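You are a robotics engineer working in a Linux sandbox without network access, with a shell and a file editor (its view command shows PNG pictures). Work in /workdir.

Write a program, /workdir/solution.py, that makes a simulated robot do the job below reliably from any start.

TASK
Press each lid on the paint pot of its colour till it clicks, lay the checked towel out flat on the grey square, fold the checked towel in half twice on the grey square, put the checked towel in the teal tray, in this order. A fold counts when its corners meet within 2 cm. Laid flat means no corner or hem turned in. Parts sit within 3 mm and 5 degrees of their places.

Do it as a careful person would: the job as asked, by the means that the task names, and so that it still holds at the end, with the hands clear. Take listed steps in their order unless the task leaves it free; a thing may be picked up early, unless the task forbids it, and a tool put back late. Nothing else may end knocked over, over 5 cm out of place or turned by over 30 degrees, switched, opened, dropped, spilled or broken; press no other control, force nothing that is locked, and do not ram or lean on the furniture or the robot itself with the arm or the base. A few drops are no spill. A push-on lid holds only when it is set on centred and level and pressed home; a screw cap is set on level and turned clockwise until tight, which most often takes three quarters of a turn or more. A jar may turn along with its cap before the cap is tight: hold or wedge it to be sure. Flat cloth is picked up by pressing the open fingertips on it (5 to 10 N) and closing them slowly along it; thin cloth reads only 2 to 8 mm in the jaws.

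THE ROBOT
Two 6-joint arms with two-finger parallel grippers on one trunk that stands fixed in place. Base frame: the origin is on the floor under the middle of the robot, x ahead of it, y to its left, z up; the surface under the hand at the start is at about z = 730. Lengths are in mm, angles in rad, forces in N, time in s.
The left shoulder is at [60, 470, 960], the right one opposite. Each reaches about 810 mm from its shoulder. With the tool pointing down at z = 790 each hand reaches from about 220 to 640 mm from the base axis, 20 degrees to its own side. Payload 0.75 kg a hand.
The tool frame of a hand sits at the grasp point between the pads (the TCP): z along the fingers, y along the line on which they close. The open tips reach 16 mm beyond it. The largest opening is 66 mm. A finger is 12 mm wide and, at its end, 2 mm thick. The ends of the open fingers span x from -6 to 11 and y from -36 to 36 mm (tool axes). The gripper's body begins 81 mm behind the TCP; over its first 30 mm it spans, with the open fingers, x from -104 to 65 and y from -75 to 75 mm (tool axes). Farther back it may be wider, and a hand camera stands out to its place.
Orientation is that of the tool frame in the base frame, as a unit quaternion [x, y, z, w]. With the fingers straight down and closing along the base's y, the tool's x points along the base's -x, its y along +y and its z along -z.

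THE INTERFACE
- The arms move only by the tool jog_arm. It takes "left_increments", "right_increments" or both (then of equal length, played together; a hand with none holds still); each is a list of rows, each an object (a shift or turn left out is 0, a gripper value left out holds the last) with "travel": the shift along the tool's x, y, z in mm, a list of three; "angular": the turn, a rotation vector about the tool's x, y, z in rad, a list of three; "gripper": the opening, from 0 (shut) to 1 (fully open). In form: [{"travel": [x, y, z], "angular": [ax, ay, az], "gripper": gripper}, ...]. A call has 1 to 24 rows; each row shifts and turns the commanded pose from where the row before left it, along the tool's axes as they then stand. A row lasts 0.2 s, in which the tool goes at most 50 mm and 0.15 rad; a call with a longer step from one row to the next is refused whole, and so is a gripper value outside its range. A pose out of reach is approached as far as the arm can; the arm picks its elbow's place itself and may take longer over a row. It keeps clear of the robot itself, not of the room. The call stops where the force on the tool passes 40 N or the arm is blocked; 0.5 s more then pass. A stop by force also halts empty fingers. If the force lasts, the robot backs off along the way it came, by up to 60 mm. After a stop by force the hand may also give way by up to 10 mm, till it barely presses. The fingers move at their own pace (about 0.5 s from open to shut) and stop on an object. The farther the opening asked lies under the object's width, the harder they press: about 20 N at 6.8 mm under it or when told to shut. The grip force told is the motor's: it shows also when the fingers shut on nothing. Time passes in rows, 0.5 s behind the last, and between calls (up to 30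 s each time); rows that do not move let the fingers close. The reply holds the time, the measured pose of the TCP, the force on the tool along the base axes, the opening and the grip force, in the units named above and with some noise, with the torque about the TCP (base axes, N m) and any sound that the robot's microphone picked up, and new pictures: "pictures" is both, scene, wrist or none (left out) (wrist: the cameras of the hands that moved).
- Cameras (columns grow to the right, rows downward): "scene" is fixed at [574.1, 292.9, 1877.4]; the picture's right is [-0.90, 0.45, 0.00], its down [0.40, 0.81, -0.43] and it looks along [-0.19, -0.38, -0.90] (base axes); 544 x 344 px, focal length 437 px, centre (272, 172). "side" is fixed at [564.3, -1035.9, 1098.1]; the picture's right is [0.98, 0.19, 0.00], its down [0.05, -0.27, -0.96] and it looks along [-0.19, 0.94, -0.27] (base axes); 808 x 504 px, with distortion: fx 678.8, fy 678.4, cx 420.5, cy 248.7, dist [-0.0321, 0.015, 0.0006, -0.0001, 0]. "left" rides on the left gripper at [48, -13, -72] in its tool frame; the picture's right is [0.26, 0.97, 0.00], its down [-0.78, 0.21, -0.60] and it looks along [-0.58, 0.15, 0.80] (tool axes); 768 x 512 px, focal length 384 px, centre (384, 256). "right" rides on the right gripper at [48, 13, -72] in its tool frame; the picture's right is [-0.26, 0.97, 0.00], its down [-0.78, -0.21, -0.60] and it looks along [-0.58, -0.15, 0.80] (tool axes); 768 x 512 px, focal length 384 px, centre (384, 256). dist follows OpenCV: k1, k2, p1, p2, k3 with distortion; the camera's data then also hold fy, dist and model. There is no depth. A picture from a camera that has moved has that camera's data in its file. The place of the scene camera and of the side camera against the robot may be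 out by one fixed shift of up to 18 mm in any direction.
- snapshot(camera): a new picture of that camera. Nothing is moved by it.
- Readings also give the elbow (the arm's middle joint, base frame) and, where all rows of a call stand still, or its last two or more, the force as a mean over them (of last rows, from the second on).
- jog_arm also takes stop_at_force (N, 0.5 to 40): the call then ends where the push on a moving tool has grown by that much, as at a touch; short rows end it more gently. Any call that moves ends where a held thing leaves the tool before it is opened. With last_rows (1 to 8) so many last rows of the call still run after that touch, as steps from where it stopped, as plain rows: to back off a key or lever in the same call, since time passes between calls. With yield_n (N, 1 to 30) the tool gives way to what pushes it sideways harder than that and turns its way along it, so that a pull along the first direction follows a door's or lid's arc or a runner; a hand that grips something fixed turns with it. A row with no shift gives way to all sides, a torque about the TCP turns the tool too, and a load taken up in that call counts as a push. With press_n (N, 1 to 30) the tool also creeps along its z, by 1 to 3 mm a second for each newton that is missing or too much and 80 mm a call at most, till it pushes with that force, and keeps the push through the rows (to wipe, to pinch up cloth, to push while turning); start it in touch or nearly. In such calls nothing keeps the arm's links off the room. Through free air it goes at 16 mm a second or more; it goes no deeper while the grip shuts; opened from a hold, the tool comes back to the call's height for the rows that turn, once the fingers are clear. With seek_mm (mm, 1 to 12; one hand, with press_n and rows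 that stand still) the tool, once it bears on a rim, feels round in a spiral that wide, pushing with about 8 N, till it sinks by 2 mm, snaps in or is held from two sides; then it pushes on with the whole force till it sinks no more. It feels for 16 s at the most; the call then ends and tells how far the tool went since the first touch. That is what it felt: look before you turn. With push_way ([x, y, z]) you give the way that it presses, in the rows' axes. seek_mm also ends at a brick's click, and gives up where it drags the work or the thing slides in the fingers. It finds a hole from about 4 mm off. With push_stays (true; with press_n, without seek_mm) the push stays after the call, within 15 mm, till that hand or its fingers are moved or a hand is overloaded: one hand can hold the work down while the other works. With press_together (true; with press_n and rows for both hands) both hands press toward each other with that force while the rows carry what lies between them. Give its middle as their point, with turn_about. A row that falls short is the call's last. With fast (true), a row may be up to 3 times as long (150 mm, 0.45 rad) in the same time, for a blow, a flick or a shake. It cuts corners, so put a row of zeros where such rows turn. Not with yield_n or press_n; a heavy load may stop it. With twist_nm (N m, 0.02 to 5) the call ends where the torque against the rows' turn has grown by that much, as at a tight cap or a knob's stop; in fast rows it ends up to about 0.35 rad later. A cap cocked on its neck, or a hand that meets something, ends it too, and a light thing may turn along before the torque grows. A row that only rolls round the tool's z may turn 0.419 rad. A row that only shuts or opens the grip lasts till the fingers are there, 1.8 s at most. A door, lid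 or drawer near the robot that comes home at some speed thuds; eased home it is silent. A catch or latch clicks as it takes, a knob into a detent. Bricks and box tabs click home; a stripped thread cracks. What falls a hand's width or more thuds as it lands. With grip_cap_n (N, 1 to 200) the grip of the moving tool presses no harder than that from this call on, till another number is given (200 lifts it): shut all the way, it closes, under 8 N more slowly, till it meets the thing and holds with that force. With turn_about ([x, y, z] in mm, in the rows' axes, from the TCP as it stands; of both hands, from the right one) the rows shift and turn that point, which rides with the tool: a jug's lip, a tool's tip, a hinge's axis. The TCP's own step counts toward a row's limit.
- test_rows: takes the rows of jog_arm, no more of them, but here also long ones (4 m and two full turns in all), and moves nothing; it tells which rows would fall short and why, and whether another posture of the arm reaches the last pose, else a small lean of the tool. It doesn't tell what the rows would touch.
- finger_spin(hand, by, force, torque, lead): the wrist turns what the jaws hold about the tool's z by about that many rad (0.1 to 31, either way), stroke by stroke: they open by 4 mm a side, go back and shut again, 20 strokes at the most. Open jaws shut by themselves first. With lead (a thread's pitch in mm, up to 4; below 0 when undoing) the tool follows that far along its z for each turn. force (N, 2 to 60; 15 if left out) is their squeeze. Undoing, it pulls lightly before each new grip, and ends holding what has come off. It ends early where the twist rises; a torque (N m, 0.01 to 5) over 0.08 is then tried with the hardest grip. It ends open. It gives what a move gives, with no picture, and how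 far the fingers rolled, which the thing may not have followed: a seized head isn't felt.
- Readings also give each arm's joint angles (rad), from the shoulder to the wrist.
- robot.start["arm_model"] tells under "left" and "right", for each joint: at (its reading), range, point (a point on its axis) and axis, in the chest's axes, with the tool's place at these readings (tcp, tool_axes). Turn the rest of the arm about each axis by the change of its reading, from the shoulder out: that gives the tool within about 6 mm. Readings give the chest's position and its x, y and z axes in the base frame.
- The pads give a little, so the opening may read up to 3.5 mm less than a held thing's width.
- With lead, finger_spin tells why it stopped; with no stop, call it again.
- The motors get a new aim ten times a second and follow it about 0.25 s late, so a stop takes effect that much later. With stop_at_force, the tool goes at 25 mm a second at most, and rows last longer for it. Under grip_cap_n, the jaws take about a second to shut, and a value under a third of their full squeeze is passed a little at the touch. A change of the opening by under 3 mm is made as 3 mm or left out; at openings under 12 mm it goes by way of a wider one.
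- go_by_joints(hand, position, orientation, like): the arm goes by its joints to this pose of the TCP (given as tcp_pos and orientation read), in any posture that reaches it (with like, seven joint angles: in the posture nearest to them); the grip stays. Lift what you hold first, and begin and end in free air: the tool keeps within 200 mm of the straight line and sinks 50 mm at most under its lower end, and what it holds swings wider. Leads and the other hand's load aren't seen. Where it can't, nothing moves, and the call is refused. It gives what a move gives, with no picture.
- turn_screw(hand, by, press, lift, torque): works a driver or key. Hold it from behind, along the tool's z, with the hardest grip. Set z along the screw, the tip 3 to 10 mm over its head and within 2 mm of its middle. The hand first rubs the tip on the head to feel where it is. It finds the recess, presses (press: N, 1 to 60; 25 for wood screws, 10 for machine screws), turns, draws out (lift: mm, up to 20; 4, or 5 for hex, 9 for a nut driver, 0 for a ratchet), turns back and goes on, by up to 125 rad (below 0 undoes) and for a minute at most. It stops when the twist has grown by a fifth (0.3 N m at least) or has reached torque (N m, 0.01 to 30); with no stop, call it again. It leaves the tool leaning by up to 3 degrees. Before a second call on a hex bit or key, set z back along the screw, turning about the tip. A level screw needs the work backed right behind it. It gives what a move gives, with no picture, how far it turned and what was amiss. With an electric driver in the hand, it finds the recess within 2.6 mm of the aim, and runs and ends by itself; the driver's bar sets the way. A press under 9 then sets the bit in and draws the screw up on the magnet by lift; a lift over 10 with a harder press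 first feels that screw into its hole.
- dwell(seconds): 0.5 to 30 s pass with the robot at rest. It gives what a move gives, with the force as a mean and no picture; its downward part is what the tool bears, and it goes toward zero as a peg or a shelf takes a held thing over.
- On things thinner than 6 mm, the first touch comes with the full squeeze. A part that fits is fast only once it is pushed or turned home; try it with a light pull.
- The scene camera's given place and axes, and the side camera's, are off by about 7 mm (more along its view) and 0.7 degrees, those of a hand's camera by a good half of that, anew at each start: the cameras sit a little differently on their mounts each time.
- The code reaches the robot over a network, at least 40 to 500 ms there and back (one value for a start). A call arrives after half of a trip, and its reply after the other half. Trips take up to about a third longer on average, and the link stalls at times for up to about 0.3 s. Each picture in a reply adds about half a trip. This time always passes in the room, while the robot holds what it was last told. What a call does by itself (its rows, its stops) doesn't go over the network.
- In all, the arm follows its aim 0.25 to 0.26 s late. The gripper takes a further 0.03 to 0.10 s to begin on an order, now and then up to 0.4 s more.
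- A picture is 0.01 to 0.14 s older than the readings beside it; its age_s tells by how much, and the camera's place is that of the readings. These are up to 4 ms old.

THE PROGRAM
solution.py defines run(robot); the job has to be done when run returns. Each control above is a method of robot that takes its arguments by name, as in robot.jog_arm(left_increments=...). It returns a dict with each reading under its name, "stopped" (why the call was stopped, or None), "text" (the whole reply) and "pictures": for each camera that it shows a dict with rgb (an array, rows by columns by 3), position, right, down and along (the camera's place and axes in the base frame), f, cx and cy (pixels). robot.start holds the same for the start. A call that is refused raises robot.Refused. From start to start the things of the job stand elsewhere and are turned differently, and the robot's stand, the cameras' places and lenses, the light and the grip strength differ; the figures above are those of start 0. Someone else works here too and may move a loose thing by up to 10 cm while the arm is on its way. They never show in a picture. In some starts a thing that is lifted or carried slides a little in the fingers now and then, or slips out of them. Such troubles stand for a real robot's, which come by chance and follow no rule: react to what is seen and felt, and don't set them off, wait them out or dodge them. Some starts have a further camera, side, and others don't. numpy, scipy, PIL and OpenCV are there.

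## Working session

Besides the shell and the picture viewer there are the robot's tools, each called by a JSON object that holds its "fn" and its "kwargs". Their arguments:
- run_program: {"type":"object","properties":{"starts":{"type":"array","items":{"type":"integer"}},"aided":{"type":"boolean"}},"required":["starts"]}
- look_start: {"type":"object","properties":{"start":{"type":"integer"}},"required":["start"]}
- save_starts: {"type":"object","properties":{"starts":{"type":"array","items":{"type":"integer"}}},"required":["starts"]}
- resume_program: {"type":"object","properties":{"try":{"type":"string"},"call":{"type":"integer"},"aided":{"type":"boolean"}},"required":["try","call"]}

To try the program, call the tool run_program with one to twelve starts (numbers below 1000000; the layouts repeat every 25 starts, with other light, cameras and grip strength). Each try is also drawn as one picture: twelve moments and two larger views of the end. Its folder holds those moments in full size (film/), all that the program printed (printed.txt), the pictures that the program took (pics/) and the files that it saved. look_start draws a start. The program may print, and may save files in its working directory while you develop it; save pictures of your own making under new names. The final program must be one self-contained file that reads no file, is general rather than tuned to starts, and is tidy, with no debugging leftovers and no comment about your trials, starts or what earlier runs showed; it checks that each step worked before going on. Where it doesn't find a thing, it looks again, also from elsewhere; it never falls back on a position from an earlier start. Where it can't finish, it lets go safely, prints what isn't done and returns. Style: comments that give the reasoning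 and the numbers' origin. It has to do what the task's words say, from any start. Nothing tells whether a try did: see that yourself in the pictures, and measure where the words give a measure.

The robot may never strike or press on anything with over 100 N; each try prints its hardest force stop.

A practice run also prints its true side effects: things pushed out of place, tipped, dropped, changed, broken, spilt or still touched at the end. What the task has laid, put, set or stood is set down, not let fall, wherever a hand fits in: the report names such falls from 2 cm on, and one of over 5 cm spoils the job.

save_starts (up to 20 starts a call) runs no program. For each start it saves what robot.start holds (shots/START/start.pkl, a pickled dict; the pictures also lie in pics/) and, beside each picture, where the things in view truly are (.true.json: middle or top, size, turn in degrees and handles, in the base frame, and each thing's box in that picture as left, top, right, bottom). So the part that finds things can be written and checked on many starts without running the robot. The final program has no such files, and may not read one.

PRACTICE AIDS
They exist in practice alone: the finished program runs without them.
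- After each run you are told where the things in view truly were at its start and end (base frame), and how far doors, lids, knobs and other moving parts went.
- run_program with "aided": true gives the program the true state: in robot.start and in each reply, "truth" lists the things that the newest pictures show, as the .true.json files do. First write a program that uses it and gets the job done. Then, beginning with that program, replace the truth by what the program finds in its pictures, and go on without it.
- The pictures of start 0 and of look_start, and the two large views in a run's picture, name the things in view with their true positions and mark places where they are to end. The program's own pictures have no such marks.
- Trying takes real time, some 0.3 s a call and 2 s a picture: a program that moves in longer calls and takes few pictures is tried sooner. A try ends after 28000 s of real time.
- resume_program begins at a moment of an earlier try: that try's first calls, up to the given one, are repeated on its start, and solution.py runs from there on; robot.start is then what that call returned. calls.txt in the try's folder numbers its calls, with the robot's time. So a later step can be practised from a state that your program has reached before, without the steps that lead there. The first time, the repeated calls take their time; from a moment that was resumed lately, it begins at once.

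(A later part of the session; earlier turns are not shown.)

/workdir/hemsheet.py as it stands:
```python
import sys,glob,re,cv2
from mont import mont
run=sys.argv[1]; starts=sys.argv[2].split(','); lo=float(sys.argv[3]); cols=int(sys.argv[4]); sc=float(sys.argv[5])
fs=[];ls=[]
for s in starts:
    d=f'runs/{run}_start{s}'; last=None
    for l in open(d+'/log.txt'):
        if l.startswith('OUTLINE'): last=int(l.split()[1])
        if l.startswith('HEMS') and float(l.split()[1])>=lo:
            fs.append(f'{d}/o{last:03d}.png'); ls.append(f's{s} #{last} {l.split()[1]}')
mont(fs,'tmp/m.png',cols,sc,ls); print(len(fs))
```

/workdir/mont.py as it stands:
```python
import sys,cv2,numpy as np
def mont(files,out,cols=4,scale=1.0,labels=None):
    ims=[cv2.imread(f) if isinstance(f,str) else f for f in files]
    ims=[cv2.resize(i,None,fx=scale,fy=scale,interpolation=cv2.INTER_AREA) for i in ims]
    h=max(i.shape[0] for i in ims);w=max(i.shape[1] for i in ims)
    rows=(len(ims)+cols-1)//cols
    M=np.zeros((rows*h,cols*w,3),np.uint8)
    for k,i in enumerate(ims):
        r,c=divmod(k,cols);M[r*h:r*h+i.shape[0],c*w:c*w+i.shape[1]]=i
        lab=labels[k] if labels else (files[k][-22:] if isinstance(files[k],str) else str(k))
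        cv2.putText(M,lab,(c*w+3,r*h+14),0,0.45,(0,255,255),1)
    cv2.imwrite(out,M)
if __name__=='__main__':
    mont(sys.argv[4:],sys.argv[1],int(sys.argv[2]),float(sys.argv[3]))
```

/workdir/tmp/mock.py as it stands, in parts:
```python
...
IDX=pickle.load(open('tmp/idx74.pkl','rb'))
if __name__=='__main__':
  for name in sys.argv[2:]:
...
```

View /workdir/tmp/m.png

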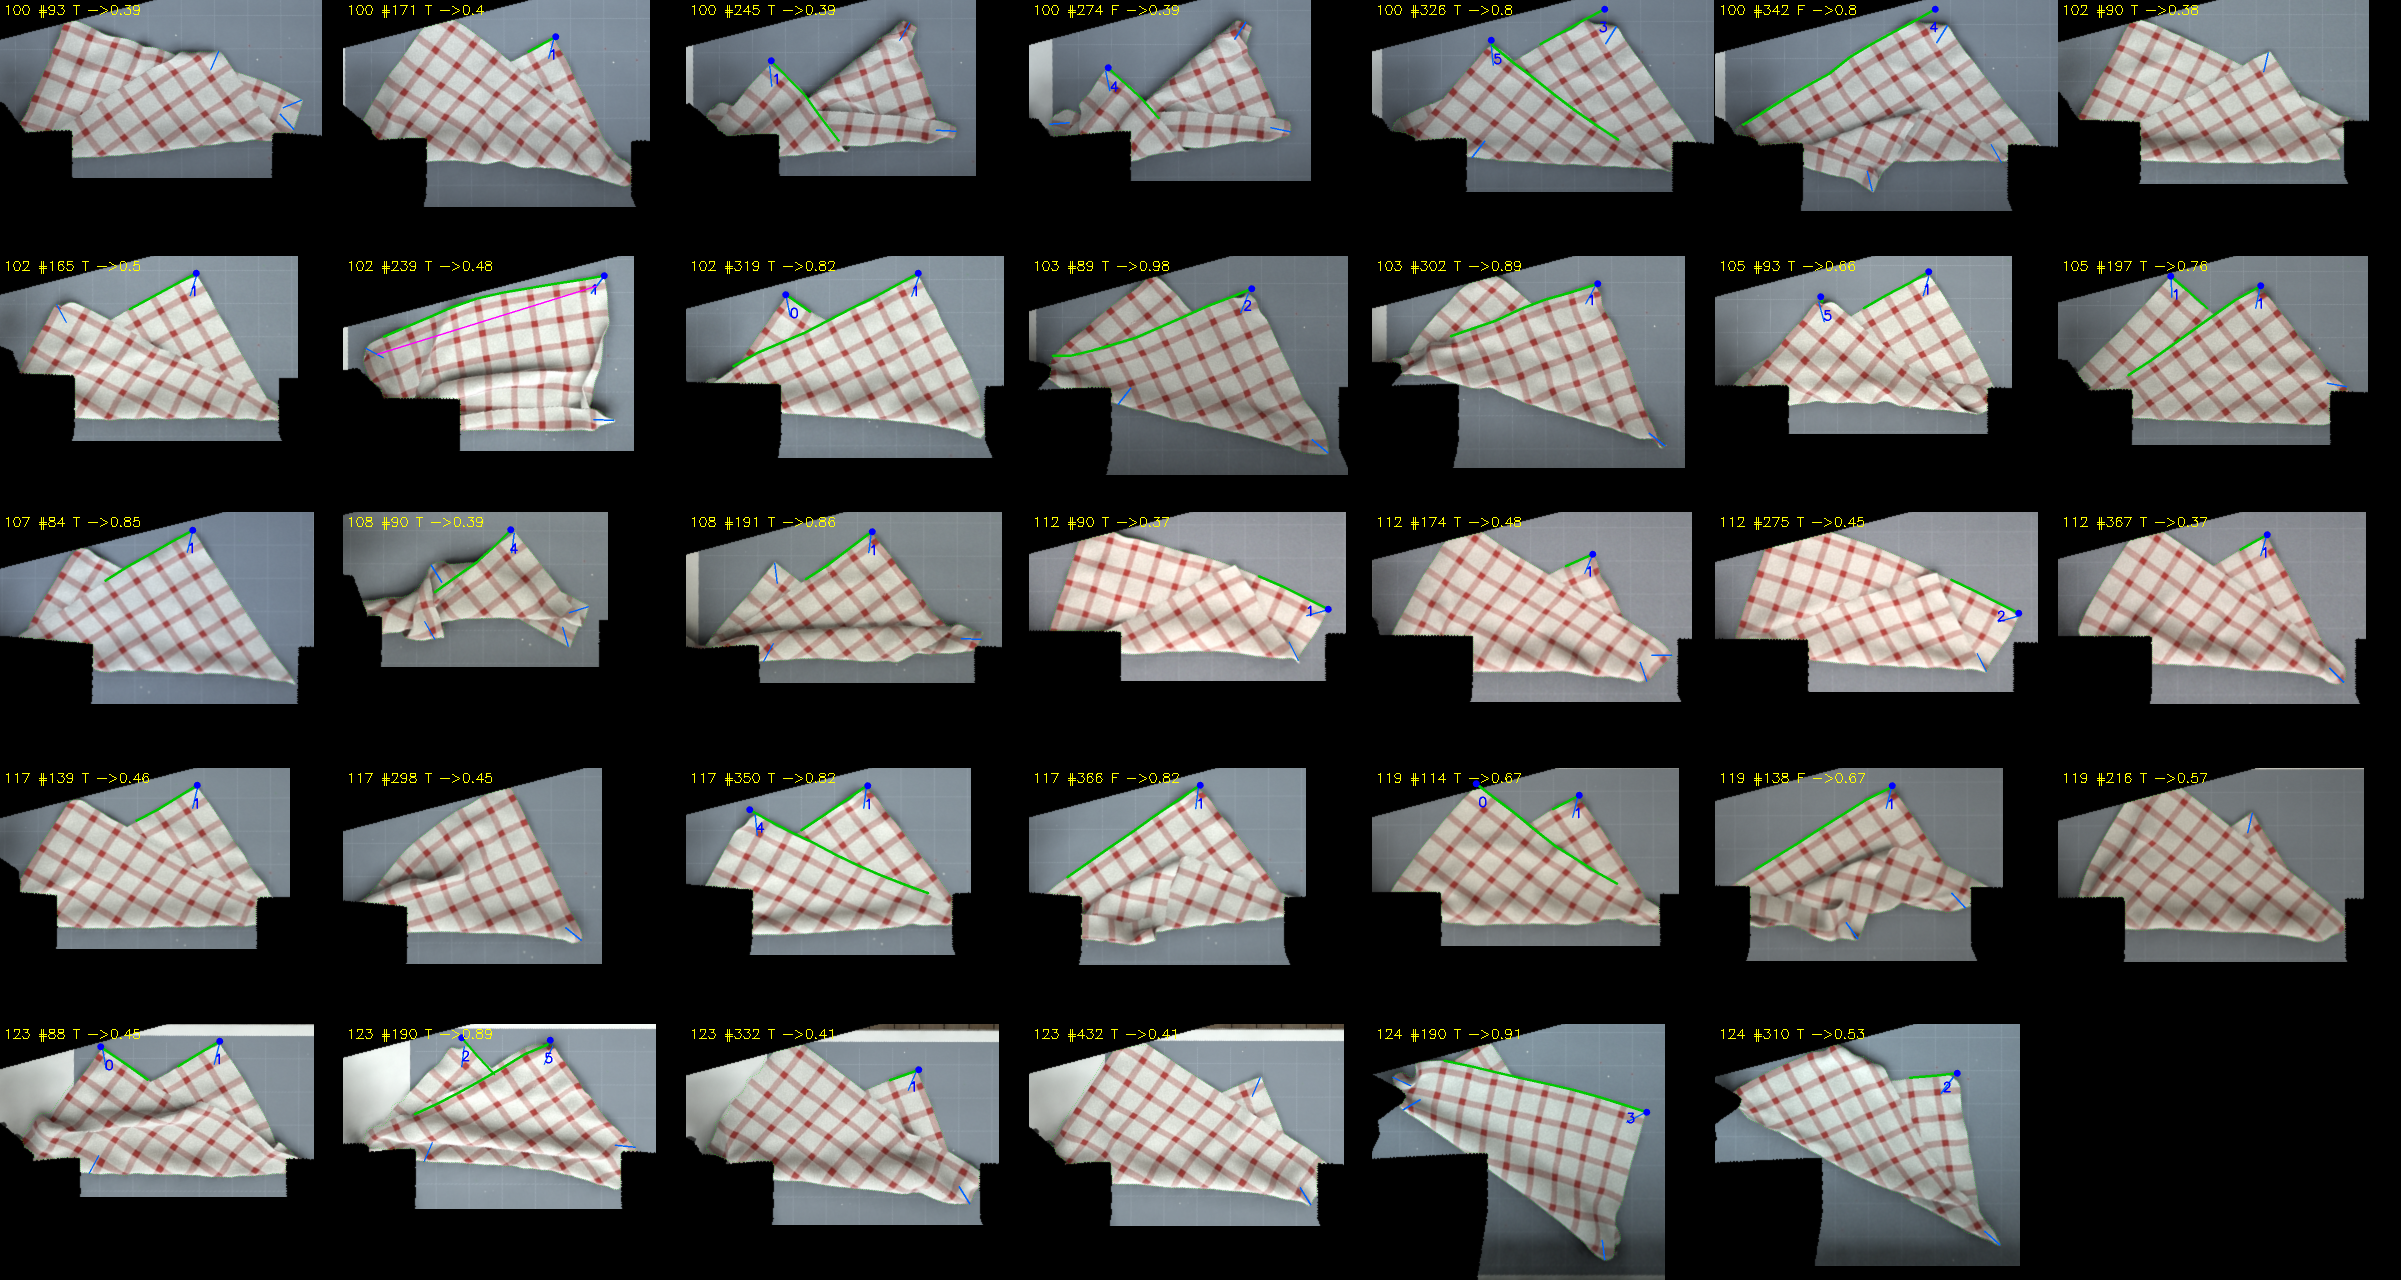

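```bash
cd /workdir && python3 hemsheet.py 075 100,102,103,105,107,108,117,119,123,124 0.55 7 0.42; grep -n "" runs/075_start107/log.txt | sed -n '/EARS/,$p' | tail -62 | cut -c1-210 | grep -v "stretch"; cat runs/075_start114/log.txt | cut -c1-200
```

```text
31
289:#196 take/pinch/caught r t=371/1135 [289.  122.3 735.7] roll 0.0 lean 26 F [ 0 -1 -2] w 2.6 16.5 
290:PINCH right [ 52.8 204.1] twist 0 2.6 16.5
291:#197 show_ears/carry/shift r t=374/1151 [331.   -9.4 995.5] roll -1.5 lean 4 F [-2 -2 -2] w 2.0 15.2 
292:#197 show_ears/carry/shift l t=374/1151 [333.3 284.7 993.7] roll 0.4 lean 1 F [-3  3 -2] w 2.3 16.1 
317:TAUT 438 [10.9 11.3 10.4  9.6  9.6 11.2 10.2 11.  11.9 15.9 16.6 -4.2]
318:EARS [-34. 116.] [256. 116.] 90
319:#210 show_ears/carry/shift r t=388/1205 [202.2  35.7 968.9] roll -0.3 lean 1 F [-2 -8 -2] w 0.0 25.3 
320:#210 show_ears/carry/shift l t=388/1205 [202.1 453.3 974.4] roll 0.2 lean 0 F [ 3 -1  0] w 2.3 16.5 
321:#211 run/let_go l t=394/1227 [202.  455.  847.3] roll 0.3 lean 0 F [-1  0  3] w 2.3 16.7  left hand out of reach, approached as far as the arm can: row 6 (row 6: the arm would meet the robot's body; short b
322:#212 run/let_go/grip l t=396/1236 [206.8 455.8 847.5] roll 1.3 lean 1 F [12  0  1] w 48.1 0.0 
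323:#212 run/let_go/grip r t=396/1236 [202.   36.8 969.3] roll -0.3 lean 1 F [ 0 -2  0] w 49.6 0.0 
324:#213 run/let_go/withdraw l t=397/1242 [202.8 455.7 914.7] roll -0.2 lean 0 F [ 1 -1 -3] w 50.2 0.0 
325:#213 run/let_go/withdraw r t=397/1242 [ 203.3   34.7 1038.5] roll -1.1 lean 2 F [ 0  0 -2] w 49.6 0.1 
326:#214 TOWEL step0 [[-132, 536, -711], [-175, 351, -723], [-69, 667, -729], [141, 495, -725]] 0.48 52.0 edges [190.3 333.4 271.5 276.4]
327:#215 find/park/travel r t=401/1248 [ 303.5 -410.9  979.2] roll 1.5 lean 2 F [3 1 1] w 65.8 0.1 
328:#216 outline/view_of/travel l t=404/1253 [ 323.8  148.3 1091.9] roll 1.0 lean 1 F [-4  5 -3] w 66.1 0.0 
329:#217 outline/view_of/look l t=405/1255 [ 324.   147.8 1092.3] roll 1.0 lean 1 F [-4  5 -4] w 66.1 0.0 
330:OUTLINE 217 0 []
331:#218 outline/view_of/travel l t=408/1258 [ 256.6   -1.6 1063.2] roll -1.1 lean 15 F [ 3 -8  3] w 66.1 0.1 
332:#219 outline/view_of/look l t=409/1260 [ 255.7   -0.6 1064.2] roll -1.0 lean 15 F [ 2 -7  3] w 66.1 0.0 
333:OUTLINE 219 0 []
334:#220 outline/view_of/travel l t=412/1264 [ 320.8  166.9 1099.2] roll -0.6 lean 1 F [ 3 -4  2] w 66.1 0.1 
335:#221 outline/view_of/look l t=413/1266 [ 321.2  168.6 1099.3] roll -0.3 lean 1 F [ 3 -5  2] w 66.1 0.1 
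336:OUTLINE 221 0 []
337:#222 find/park/travel l t=415/1269 [ 302.6  438.3 1000.3] roll -1.0 lean 1 F [ 4 -1  2] w 66.1 0.0 
338:#223 outline/view_of/travel r t=417/1271 [ 420.9 -279.2 1094.5] roll -0.5 lean 1 F [-5 -3 -5] w 65.8 0.1 
339:#224 outline/view_of/look r t=418/1273 [ 420.9 -279.  1094.9] roll -0.5 lean 1 F [-4 -3 -4] w 65.8 0.1 
340:OUTLINE 224 0 []
341:#225 outline/view_of/travel r t=420/1276 [ 270.3 -462.6 1099.7] roll 0.4 lean 1 F [ 4 -1  2] w 65.8 0.1 
342:#226 outline/view_of/look r t=421/1279 [ 269.3 -463.7 1099.3] roll 0.4 lean 1 F [2 0 2] w 65.8 0.0 
343:OUTLINE 226 0 []
344:#227 find/park/travel r t=422/1281 [ 303.7 -408.5  982.8] roll 0.3 lean 0 F [0 0 2] w 65.8 0.0 
345:#228 outline/view_of/travel l t=424/1283 [ 471.4  279.  1085.1] roll -1.6 lean 4 F [-6  2 -3] w 66.1 0.0 
346:#229 outline/view_of/look l t=425/1285 [ 472.6  277.7 1086.1] roll -1.7 lean 4 F [-6  2 -5] w 66.1 0.1 
347:OUTLINE 229 0 []
348:UNFINISHED the towel is not to be seen
349:#230 TOWEL step3 [[-132, 536, -711], [-175, 351, -723], [-69, 667, -729], [141, 495, -725]] 0.48 52.0 edges [190.3 333.4 271.5 276.4]
350:PAIRS step3 [190, 271, 276, 333, 146, 347]
#1 run/calibrate l t=4/3 [371.5 132.7 978.5] roll -0.3 lean 0 F [ 4 -5  2] w 65.9 0.0 
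#2 run/calibrate/look l t=4/5 [372.  133.6 978.5] roll -0.4 lean 0 F [ 3 -4  1] w 65.9 0.1 
#3 run/calibrate l t=8/10 [478.8  71.6 795.5] roll -1.2 lean 15 F [-4  3  1] w 65.9 0.1 
#4 run/calibrate/look l t=9/11 [480.   70.8 795.4] roll -1.2 lean 16 F [-3  4  0] w 65.9 0.1 
#5 run/calibrate l t=14/19 [561.5 230.7 809.2] roll -0.2 lean 1 F [-6  3  0] w 65.9 0.0 
#6 run/calibrate/look l t=15/21 [561.9 231.  809.2] roll -0.2 lean 0 F [-5  3  0] w 65.9 0.2 
#7 run/calibrate l t=21/29 [374.  182.4 802.6] roll -0.5 lean 1 F [ 4 -3 -1] w 65.9 0.1 
#8 run/calibrate/look l t=22/31 [373.7 182.4 802.7] roll -0.5 lean 1 F [ 4 -2 -2] w 65.9 0.0 
#9 run/calibrate l t=25/35 [411.6 329.4 989.9] roll 0.3 lean 20 F [-4  2 -2] w 65.9 0.2 
#10 run/calibrate/look l t=26/37 [411.9 329.6 990.4] roll 0.2 lean 20 F [-4  1 -2] w 65.9 0.2 
#11 run/calibrate l t=30/41 [372.9 133.3 976.8] roll 0.0 lean 1 F [-5  4 -2] w 65.9 0.1 
#12 run/calibrate/look l t=31/43 [373.2 132.8 976.9] roll 0.2 lean 1 F [-3  5 -1] w 65.9 0.1 
#13 run/calibrate l t=34/47 [477.6  72.4 797.8] roll -1.2 lean 16 F [-4  4  1] w 65.9 0.0 
#14 run/calibrate/look l t=35/49 [478.3  71.7 797.6] roll -1.3 lean 16 F [-3  3  2] w 65.9 0.1 
#15 run/calibrate l t=41/57 [560.8 230.6 810.5] roll -0.0 lean 1 F [-7  3  1] w 65.9 0.1 
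#16 run/calibrate/look l t=42/59 [561.2 230.7 810. ] roll -0.1 lean 1 F [-7  3  0] w 65.9 0.1 
UNFINISHED the left hand's camera does not make out the square's grid
#17 TOWEL step3 [[43, -35, 1], [4, -93, 4], [195, -249, 5], [78, -131, 19]] 0.2 815.0 edges [ 70.  246.6 166.8 103.8]
PAIRS step3 [69, 166, 103, 246, 262, 84]
```

View /workdir/tmp/m.png

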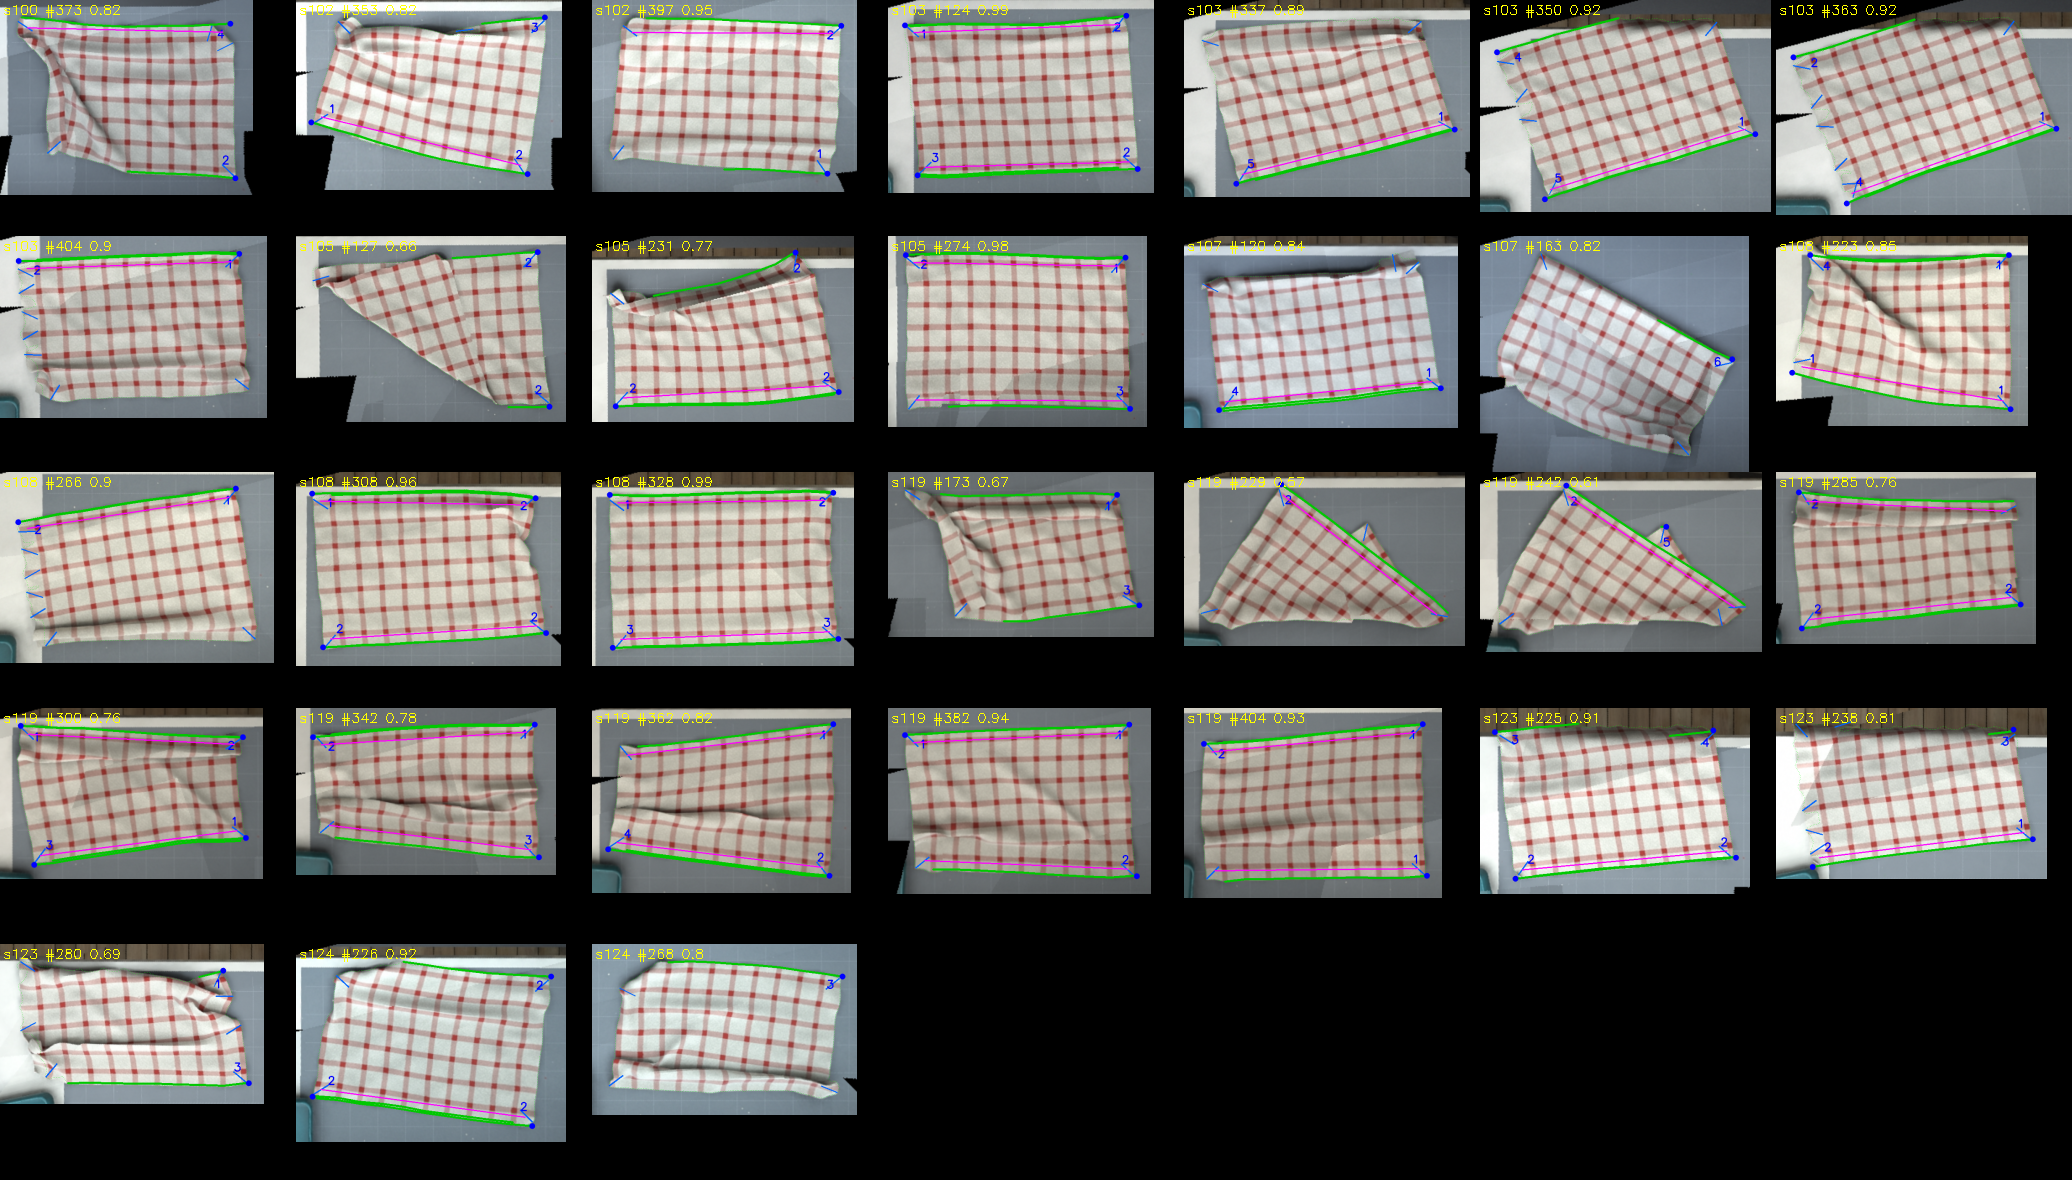

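```bash
cd /workdir && cat > foldsheet.py <<'E'
import sys,glob,re
from mont import mont
fs=[];ls=[]
for d in sorted(glob.glob(f'/workdir/runs/{sys.argv[1]}_start*')):
    n=0; want=None
    for l in open(d+'/log.txt'):
        w=l.split()
        if not w: continue
        if w[0]=='OUTLINE':
            n=int(w[1])
            if want: fs.append(f'{d}/o{n:03d}.png'); ls.append(d[-3:]+f' #{n} '+want); want=None
        if w[0]=='HALFWAY' and len(sys.argv)>4: fs.append(f'{d}/o{n:03d}.png'); ls.append(d[-3:]+f' #{n} flat')
        if w[0]=='PAIRS': want=l[10:].strip().replace(', ',',')
mont(fs,'/workdir/tmp/m.png',int(sys.argv[2]),float(sys.argv[3]),ls)
E
python3 foldsheet.py 075 5 0.75 flat; for s in 103 105 108 119; do echo == $s; sed -n '/HALFWAY/,$p' runs/075_start$s/log.txt | grep -E "HALFWAY|PINCH|TOWEL|SHAPE|STOP|PAIRS" | head -22| cut -c1-170; done; grep -h TAUT runs/075*/log.txt | cut -c6-120 | awk 'NR%2'
```

```text
== 103
HALFWAY [np.float64(2.7613374194132336), np.float64(4.8534890421296435)]
PINCH left [153.4 391.4] twist 0 2.3 16.1
PINCH right [166.   69.8] twist 0 2.2 17.0
#151 TOWEL hanging [[152, 32, 2], [160, 29, 42], [155, 420, 17], [140, 420, 17]] 0.12 882.0 edges [ 40.9 391.8  15.  388.5]
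#158 TOWEL step1 [[183, 14, 3], [154, 13, 5], [174, 405, 14], [173, 408, 8]] 0.52 747.0 edges [ 29.1 392.6   6.8 394.2]
PAIRS step1 [29, 6, 394, 392, 391, 395]
SHAPE [137.5 395. ] off [-4.2 -4.   7.3  1. ] dent 7.5 wave 9.8 area 1.01 [42.5 10. ] [189.  413.5]
PINCH left [106.3 368.3] twist 90 2.3 33.1
#176 TOWEL hooked [[183, 14, 3], [153, 12, 5], [184, 25, 3], [191, 54, 9]] 0.27 766.0 edges [30.1 33.7 30.4 41.2]
#183 TOWEL step2 [[188, 18, 3], [158, 16, 5], [189, 29, 3], [196, 58, 11]] 0.28 763.0 edges [30.1 33.7 30.9 41.6]
PAIRS step2 [30, 30, 41, 33, 11, 56]
SHAPE [137.5 197.5] off [-1.6 11.5 17.5 -5.8] dent 10.9 wave 6.4 area 1.07 [52.7 16. ] [202.5 230.4]
#199 <genexpr>/pinch_edge/press r t=348/1038 [393.6  25.2 737.2] roll 7.1 lean 26 F [-2 -2  4] w 54.5 1.1 STOP  the force on the tool passed its limit at 4
PINCH right [171.3   6.8] twist -91 12.2 0.0
#201 TOWEL pinched3 [[184, -14, 3], [153, -16, 5], [184, -3, 3], [194, 25, 12]] 0.27 760.0 edges [31.1 33.7 31.1 41.3]
#205 TOWEL step3 [[184, -14, 3], [153, -16, 5], [184, -3, 3], [194, 25, 12]] 0.27 760.0 edges [31.1 33.7 31.1 41.3]
PAIRS step3 [31, 31, 41, 33, 11, 58]
SHAPE [137.5 197.5] off [-0.4 14.1 13.8 -1.3] dent 11.3 wave 11.2 area 1.10 [ 41.6 -20. ] [198.8 193. ]
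SHAPE [137.5 197.5] off [-0.4 14.1 13.8 -1.3] dent 11.3 wave 11.2 area 1.10 [ 41.6 -20. ] [198.8 193. ]
PINCH left [154.  161.4] twist 0 4.9 16.7
#227 TOWEL drawn [[167, 429, 1], [138, 387, 1], [171, 395, 1], [184, 400, 1]] 0.2 785.0 edges [51.  34.  13.9 33.6]
#230 TOWEL step0 [[167, 429, 3], [138, 387, 1], [171, 395, 1], [185, 399, 1]] 0.22 779.0 edges [51.1 34.  14.6 35. ]
== 105
HALFWAY [np.float64(0.0), np.float64(-2.482301731009653)]
PINCH left [197.6 383. ] twist 0 2.2 16.0
PINCH right [190.8  56.1] twist 0 2.2 16.2
#308 TOWEL hanging [[201, 417, 17], [198, 408, 21], [202, 21, 28], [213, 27, 27]] 0.12 892.0 edges [ 10.3 387.1  12.6 390.3]
#315 TOWEL step1 [[178, 420, 7], [174, 412, 5], [168, 20, 1], [175, 26, 9]] 0.51 745.0 edges [  9.2 392.1  12.2 394. ]
PAIRS step1 [9, 12, 394, 392, 400, 386]
SHAPE [137.5 395. ] off [ 0.  -1.8  9.1 -4.3] dent 7.2 wave 4.3 area 1.00 [47. 19.] [186.5 424. ]
PINCH left [113.6 377.9] twist 90 2.9 14.8
#333 TOWEL hooked [[166, 102, 6], [141, 211, 27], [169, 24, 1], [176, 31, 8]] 0.29 765.0 edges [113.8 190.9  12.1  71.7]
#340 TOWEL step2 [[182, 77, 10], [141, 214, 27], [177, 29, 1], [185, 36, 6]] 0.29 764.0 edges [144.  190.3  11.7  41.3]
PAIRS step2 [144, 11, 41, 190, 49, 184]
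SHAPE [137.5 197.5] off [-4.1 -3.8 52.4 29. ] dent 30.4 wave 30.0 area 1.14 [45.5 22.6] [213.4 267.7]
PINCH left [ 82.1 179.9] twist 0 9.9 14.7
#359 TOWEL drawn [[80, 460, 2], [131, 506, 14], [112, 480, 1], [118, 409, 7]] 0.16 780.0 edges [69.7 34.7 71.5 63.8]
#362 TOWEL step0 [[80, 459, 4], [127, 507, 9], [111, 480, 1], [118, 409, 9]] 0.17 796.0 edges [67.4 32.4 71.8 63. ]
#365 TOWEL step3 [[80, 459, 4], [127, 507, 9], [111, 480, 1], [118, 409, 9]] 0.17 796.0 edges [67.4 32.4 71.8 63. ]
PAIRS step3 [67, 71, 63, 32, 37, 98]
== 108
HALFWAY [np.float64(0.1001007274673361), np.float64(2.173439882056351)]
PINCH left [157.2 375.2] twist 0 2.4 17.0
PINCH right [167.5  56.9] twist 0 2.7 16.5
#357 TOWEL hanging [[165, 412, 17], [149, 406, 19], [122, 15, 49], [206, 19, 34]] 0.19 883.0 edges [ 17.2 393.1  85.4 395.5]
#364 TOWEL step1 [[174, 411, 7], [173, 402, 7], [137, 9, 1], [159, 15, 3]] 0.51 748.0 edges [  9.1 394.7  22.9 396.3]
PAIRS step1 [9, 22, 396, 394, 403, 387]
SHAPE [137.5 395. ] off [-1.2 -3.2 16.5 -4.9] dent 11.4 wave 8.1 area 1.00 [25.   8.5] [180.7 416.5]
PINCH left [109.7 370.2] twist 90 3.4 32.9
#382 TOWEL hooked [[155, -4, 8], [156, 20, 4], [139, 10, 1], [161, 17, 1]] 0.26 776.0 edges [24.4 19.9 23.1 22.9]
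#389 TOWEL step2 [[162, 0, 8], [164, 23, 4], [146, 13, 1], [168, 21, 1]] 0.26 772.0 edges [23.4 20.8 23.4 22.9]
PAIRS step2 [23, 23, 22, 20, 21, 5]
SHAPE [137.5 197.5] off [ 3.6 -0.6 22.9 -4.3] dent 17.1 wave 16.0 area 1.04 [29.9 -5. ] [183.5 212.4]
PINCH left [141.3 174.3] twist 0 2.4 17.0
#408 TOWEL drawn [[41, 285, 3], [115, 393, 30], [40, 481, 4], [101, 257, 1]] 0.24 798.0 edges [133.7 118.5 232.2  66.2]
#411 TOWEL step0 [[41, 285, 3], [114, 392, 29], [40, 481, 4], [101, 257, 1]] 0.24 799.0 edges [132.1 118.4 232.2  66.2]
#416 TOWEL step3 [[41, 285, 3], [114, 392, 29], [40, 481, 4], [101, 257, 1]] 0.24 799.0 edges [132.1 118.4 232.2  66.2]
PAIRS step3 [132, 232, 66, 118, 196, 138]
== 119
HALFWAY [np.float64(-0.9742393733732453), np.float64(-1.0570901209008137)]
HALFWAY [np.float64(-2.547763097551462), np.float64(-2.9191444922564873)]
PINCH left [144.5 401.3] twist 0 2.3 15.9
PINCH right [154.9  79.9] twist -8 2.3 15.1
#450 TOWEL hanging [[152, 438, 18], [143, 435, 17], [110, 43, 22], [144, 48, 17]] 0.16 883.0 edges [  9.5 393.4  34.7 390.1]
#457 TOWEL step1 [[172, 454, 4], [161, 454, 1], [164, 56, 1], [173, 61, 4]] 0.5 749.0 edges [ 11.4 398.   10.7 393. ]
PAIRS step1 [11, 10, 393, 398, 398, 393]
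SHAPE [137.5 395. ] off [-3.4 -4.7  7.9 -7.2] dent 8.2 wave 4.5 area 0.97 [44.5 58. ] [182.7 458.5]
PINCH left [110.7 411.8] twist 90 4.2 29.7
#475 TOWEL hooked [[175, 58, 5], [170, 64, 6], [165, 56, 1], [173, 59, 3]] 0.25 757.0 edges [ 7.9 10.7  8.8  3. ]
#482 TOWEL step2 [[181, 62, 4], [175, 68, 6], [170, 60, 1], [179, 63, 3]] 0.27 755.0 edges [ 8.7 10.7  9.7  2.4]
PAIRS step2 [8, 9, 2, 10, 11, 7]
SHAPE [137.5 197.5] off [ 2.3 -4.   2.1  1.4] dent 4.9 wave 2.3 area 1.02 [46.8 59.5] [189.5 262. ]
PINCH right [154.1  50.1] twist -91 8.4 13.7
#500 TOWEL pinched3 [[171, 37, 29], [166, 51, 51], [159, 47, 14], [168, 43, 17]] 0.23 781.0 edges [26.6 37.9 10.3 13.7]
#508 TOWEL released [[409, -188, 9], [405, -186, 22], [393, -182, 5], [403, -187, 5]] 0.25 766.0 edges [13.7 21.2 11.2  7.3]
#515 TOWEL step3 [[413, -182, 5], [406, -180, 8], [390, -190, 5], [404, -186, 5]] 0.25 764.0 edges [ 7.9 19.1 14.6  9.8]
PAIRS step3 [7, 14, 9, 19, 24, 7]
SHAPE [137.5 197.5] off [ -6.7 -11.4   2.3   3.9] dent 9.9 wave 4.8 area 0.96 [ 287.  -189.2] [431.   17.4]
#520 TOWEL step3 [[413, -182, 5], [406, -180, 8], [390, -190, 5], [404, -186, 5]] 0.25 764.0 edges [ 7.9 19.1 14.6  9.8]
PAIRS step3 [7, 14, 9, 19, 24, 7]
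409 [12.2  9.9 11.1 10.7 12.  12.3 12.6 16.3 19.7]
437 [11.1 10.8 10.4 10.7 10.4 10.6 11.  12.1 14.7 15.6 20.1]
335 [11.9 10.5 10.8 12.1 12.3 15.2 17.8]
317 [11.  12.8 18.5]
382 [11.4 11.5 11.3  9.2  9.7 10.3 10.2 12.1 15.7 18.8]
432 [10.8 10.9 10.3 10.1 11.7 16.3 16.4 21.5]
315 [10.7 10.2 12.  11.6 15.7 19. ]
445 [ 9.7  9.2 10.1  9.4  9.8 12.  11.9 15.5 18.8]
358 [10.1 11.2 10.3 10.7 11.9 17.  23.9]
447 [ 8.2  8.7  8.8  8.3 11.1 11.1 13.9 18.5]
438 [ 9.6  9.   9.9  9.  10.8 12.6 14.  18.7]
330 [ 7.8  6.6 10.9 17.7]
435 [11.8  9.8 11.3 11.5 10.7 12.7 14.6 16.1 20.6]
436 [11.8 11.2 11.3  9.8 10.8  9.6 10.1  9.8 12.2 14.  17. ]
350 [10.9 10.5  8.3  8.5 11.  19.1]
321 [10.  10.5 14.6 18.5]
438 [10.9 11.3 10.4  9.6  9.6 11.2 10.2 11.  11.9 15.9 16.6 -4.2]
339 [11.2 11.1  9.6 11.6 13.2 20.3]
301 [11.4 12.4 16.8 22.6]
338 [ 8.9 11.1 10.3 13.7 22. ]
427 [10.   9.   8.4  8.3  9.6  7.4  8.3  6.5  8.2  9.8 10.2 14.3]
340 [ 9.4 10.  10.7 13.9 15.6 24.9]
446 [ 9.5  9.2  9.   8.7  9.   7.6  7.   7.   8.1  7.2  9.9 10.4 13.9 16.7]
323 [ 8.9 10.2 15.8 22.4]
360 [ 8.   9.5  9.1  8.9 10.3 13.9 20.5]
438 [ 7.9  8.3 10.3 11.2 12.1 14.2 18.2]
445 [ 8.7  9.4  8.8  9.6 11.7 12.3 16.2]
443 [ 9.3  8.5  9.3  8.6  9.9 11.9 12.5 14.1 17.5]
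341 [ 8.5 10.1  9.4 10.  17.3]
340 [10.2  8.9  9.  12.5 16.9]
328 [ 9.2  9.7  8.5 10.6 16.6]
440 [10.3  8.7  9.5  8.8  9.9 11.1 11.8 12.7 14.7 18.8]
436 [10.3  9.   8.9 10.1  9.6 10.4 12.  14.2 16.7]
397 [10.6 10.3 10.3  9.4 10.6  9.5  9.7 13.5 17.6]
340 [ 9.1  9.5  9.  12.3 18.1]
323 [10.6 11.2 16.8 22. ]
```

View /workdir/tmp/m.png

```text
read_image /workdir/tmp/m.png failed: ret.returncode=1, ret.stderr=b'convert: the picture is 5230x1755 pixels; each side may be at most 4096\n'
```

```bash
cd /workdir && cat > mont.py <<'E'
import sys,cv2,numpy as np
def mont(files,out,cols=4,scale=1.0,labels=None):
    ims=[cv2.imread(f) if isinstance(f,str) else f for f in files]
    ims=[cv2.resize(i,None,fx=scale,fy=scale,interpolation=cv2.INTER_AREA) for i in ims]
    mh=int(np.percentile([i.shape[0] for i in ims],80)*1.15); mw=int(np.percentile([i.shape[1] for i in ims],80)*1.15)
    ims=[cv2.resize(i,None,fx=(f:=min(1,mh/i.shape[0],mw/i.shape[1])),fy=f,interpolation=cv2.INTER_AREA).copy() for i in ims]
    rows=[]
    for k,i in enumerate(ims):
        lab=labels[k] if labels else (files[k][-22:] if isinstance(files[k],str) else str(k))
        cv2.putText(i,lab,(3,14),0,0.45,(0,0,0),3); cv2.putText(i,lab,(3,14),0,0.45,(0,255,255),1)
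    for k in range(0,len(ims),cols):
        h=max(i.shape[0] for i in ims[k:k+cols]); rows.append(np.hstack([np.pad(i,((0,h-i.shape[0]+2),(0,4),(0,0))) for i in ims[k:k+cols]]))
    w=max(r.shape[1] for r in rows); M=np.vstack([np.pad(r,((0,0),(0,w-r.shape[1]),(0,0))) for r in rows])
    f=min(1,2400/max(M.shape)); cv2.imwrite(out,cv2.resize(M,None,fx=f,fy=f,interpolation=cv2.INTER_AREA))
if __name__=='__main__':
    mont(sys.argv[4:],sys.argv[1],int(sys.argv[2]),float(sys.argv[3]))
E
python3 foldsheet.py 075 4 0.75 flat
```

```text
(no output)
```

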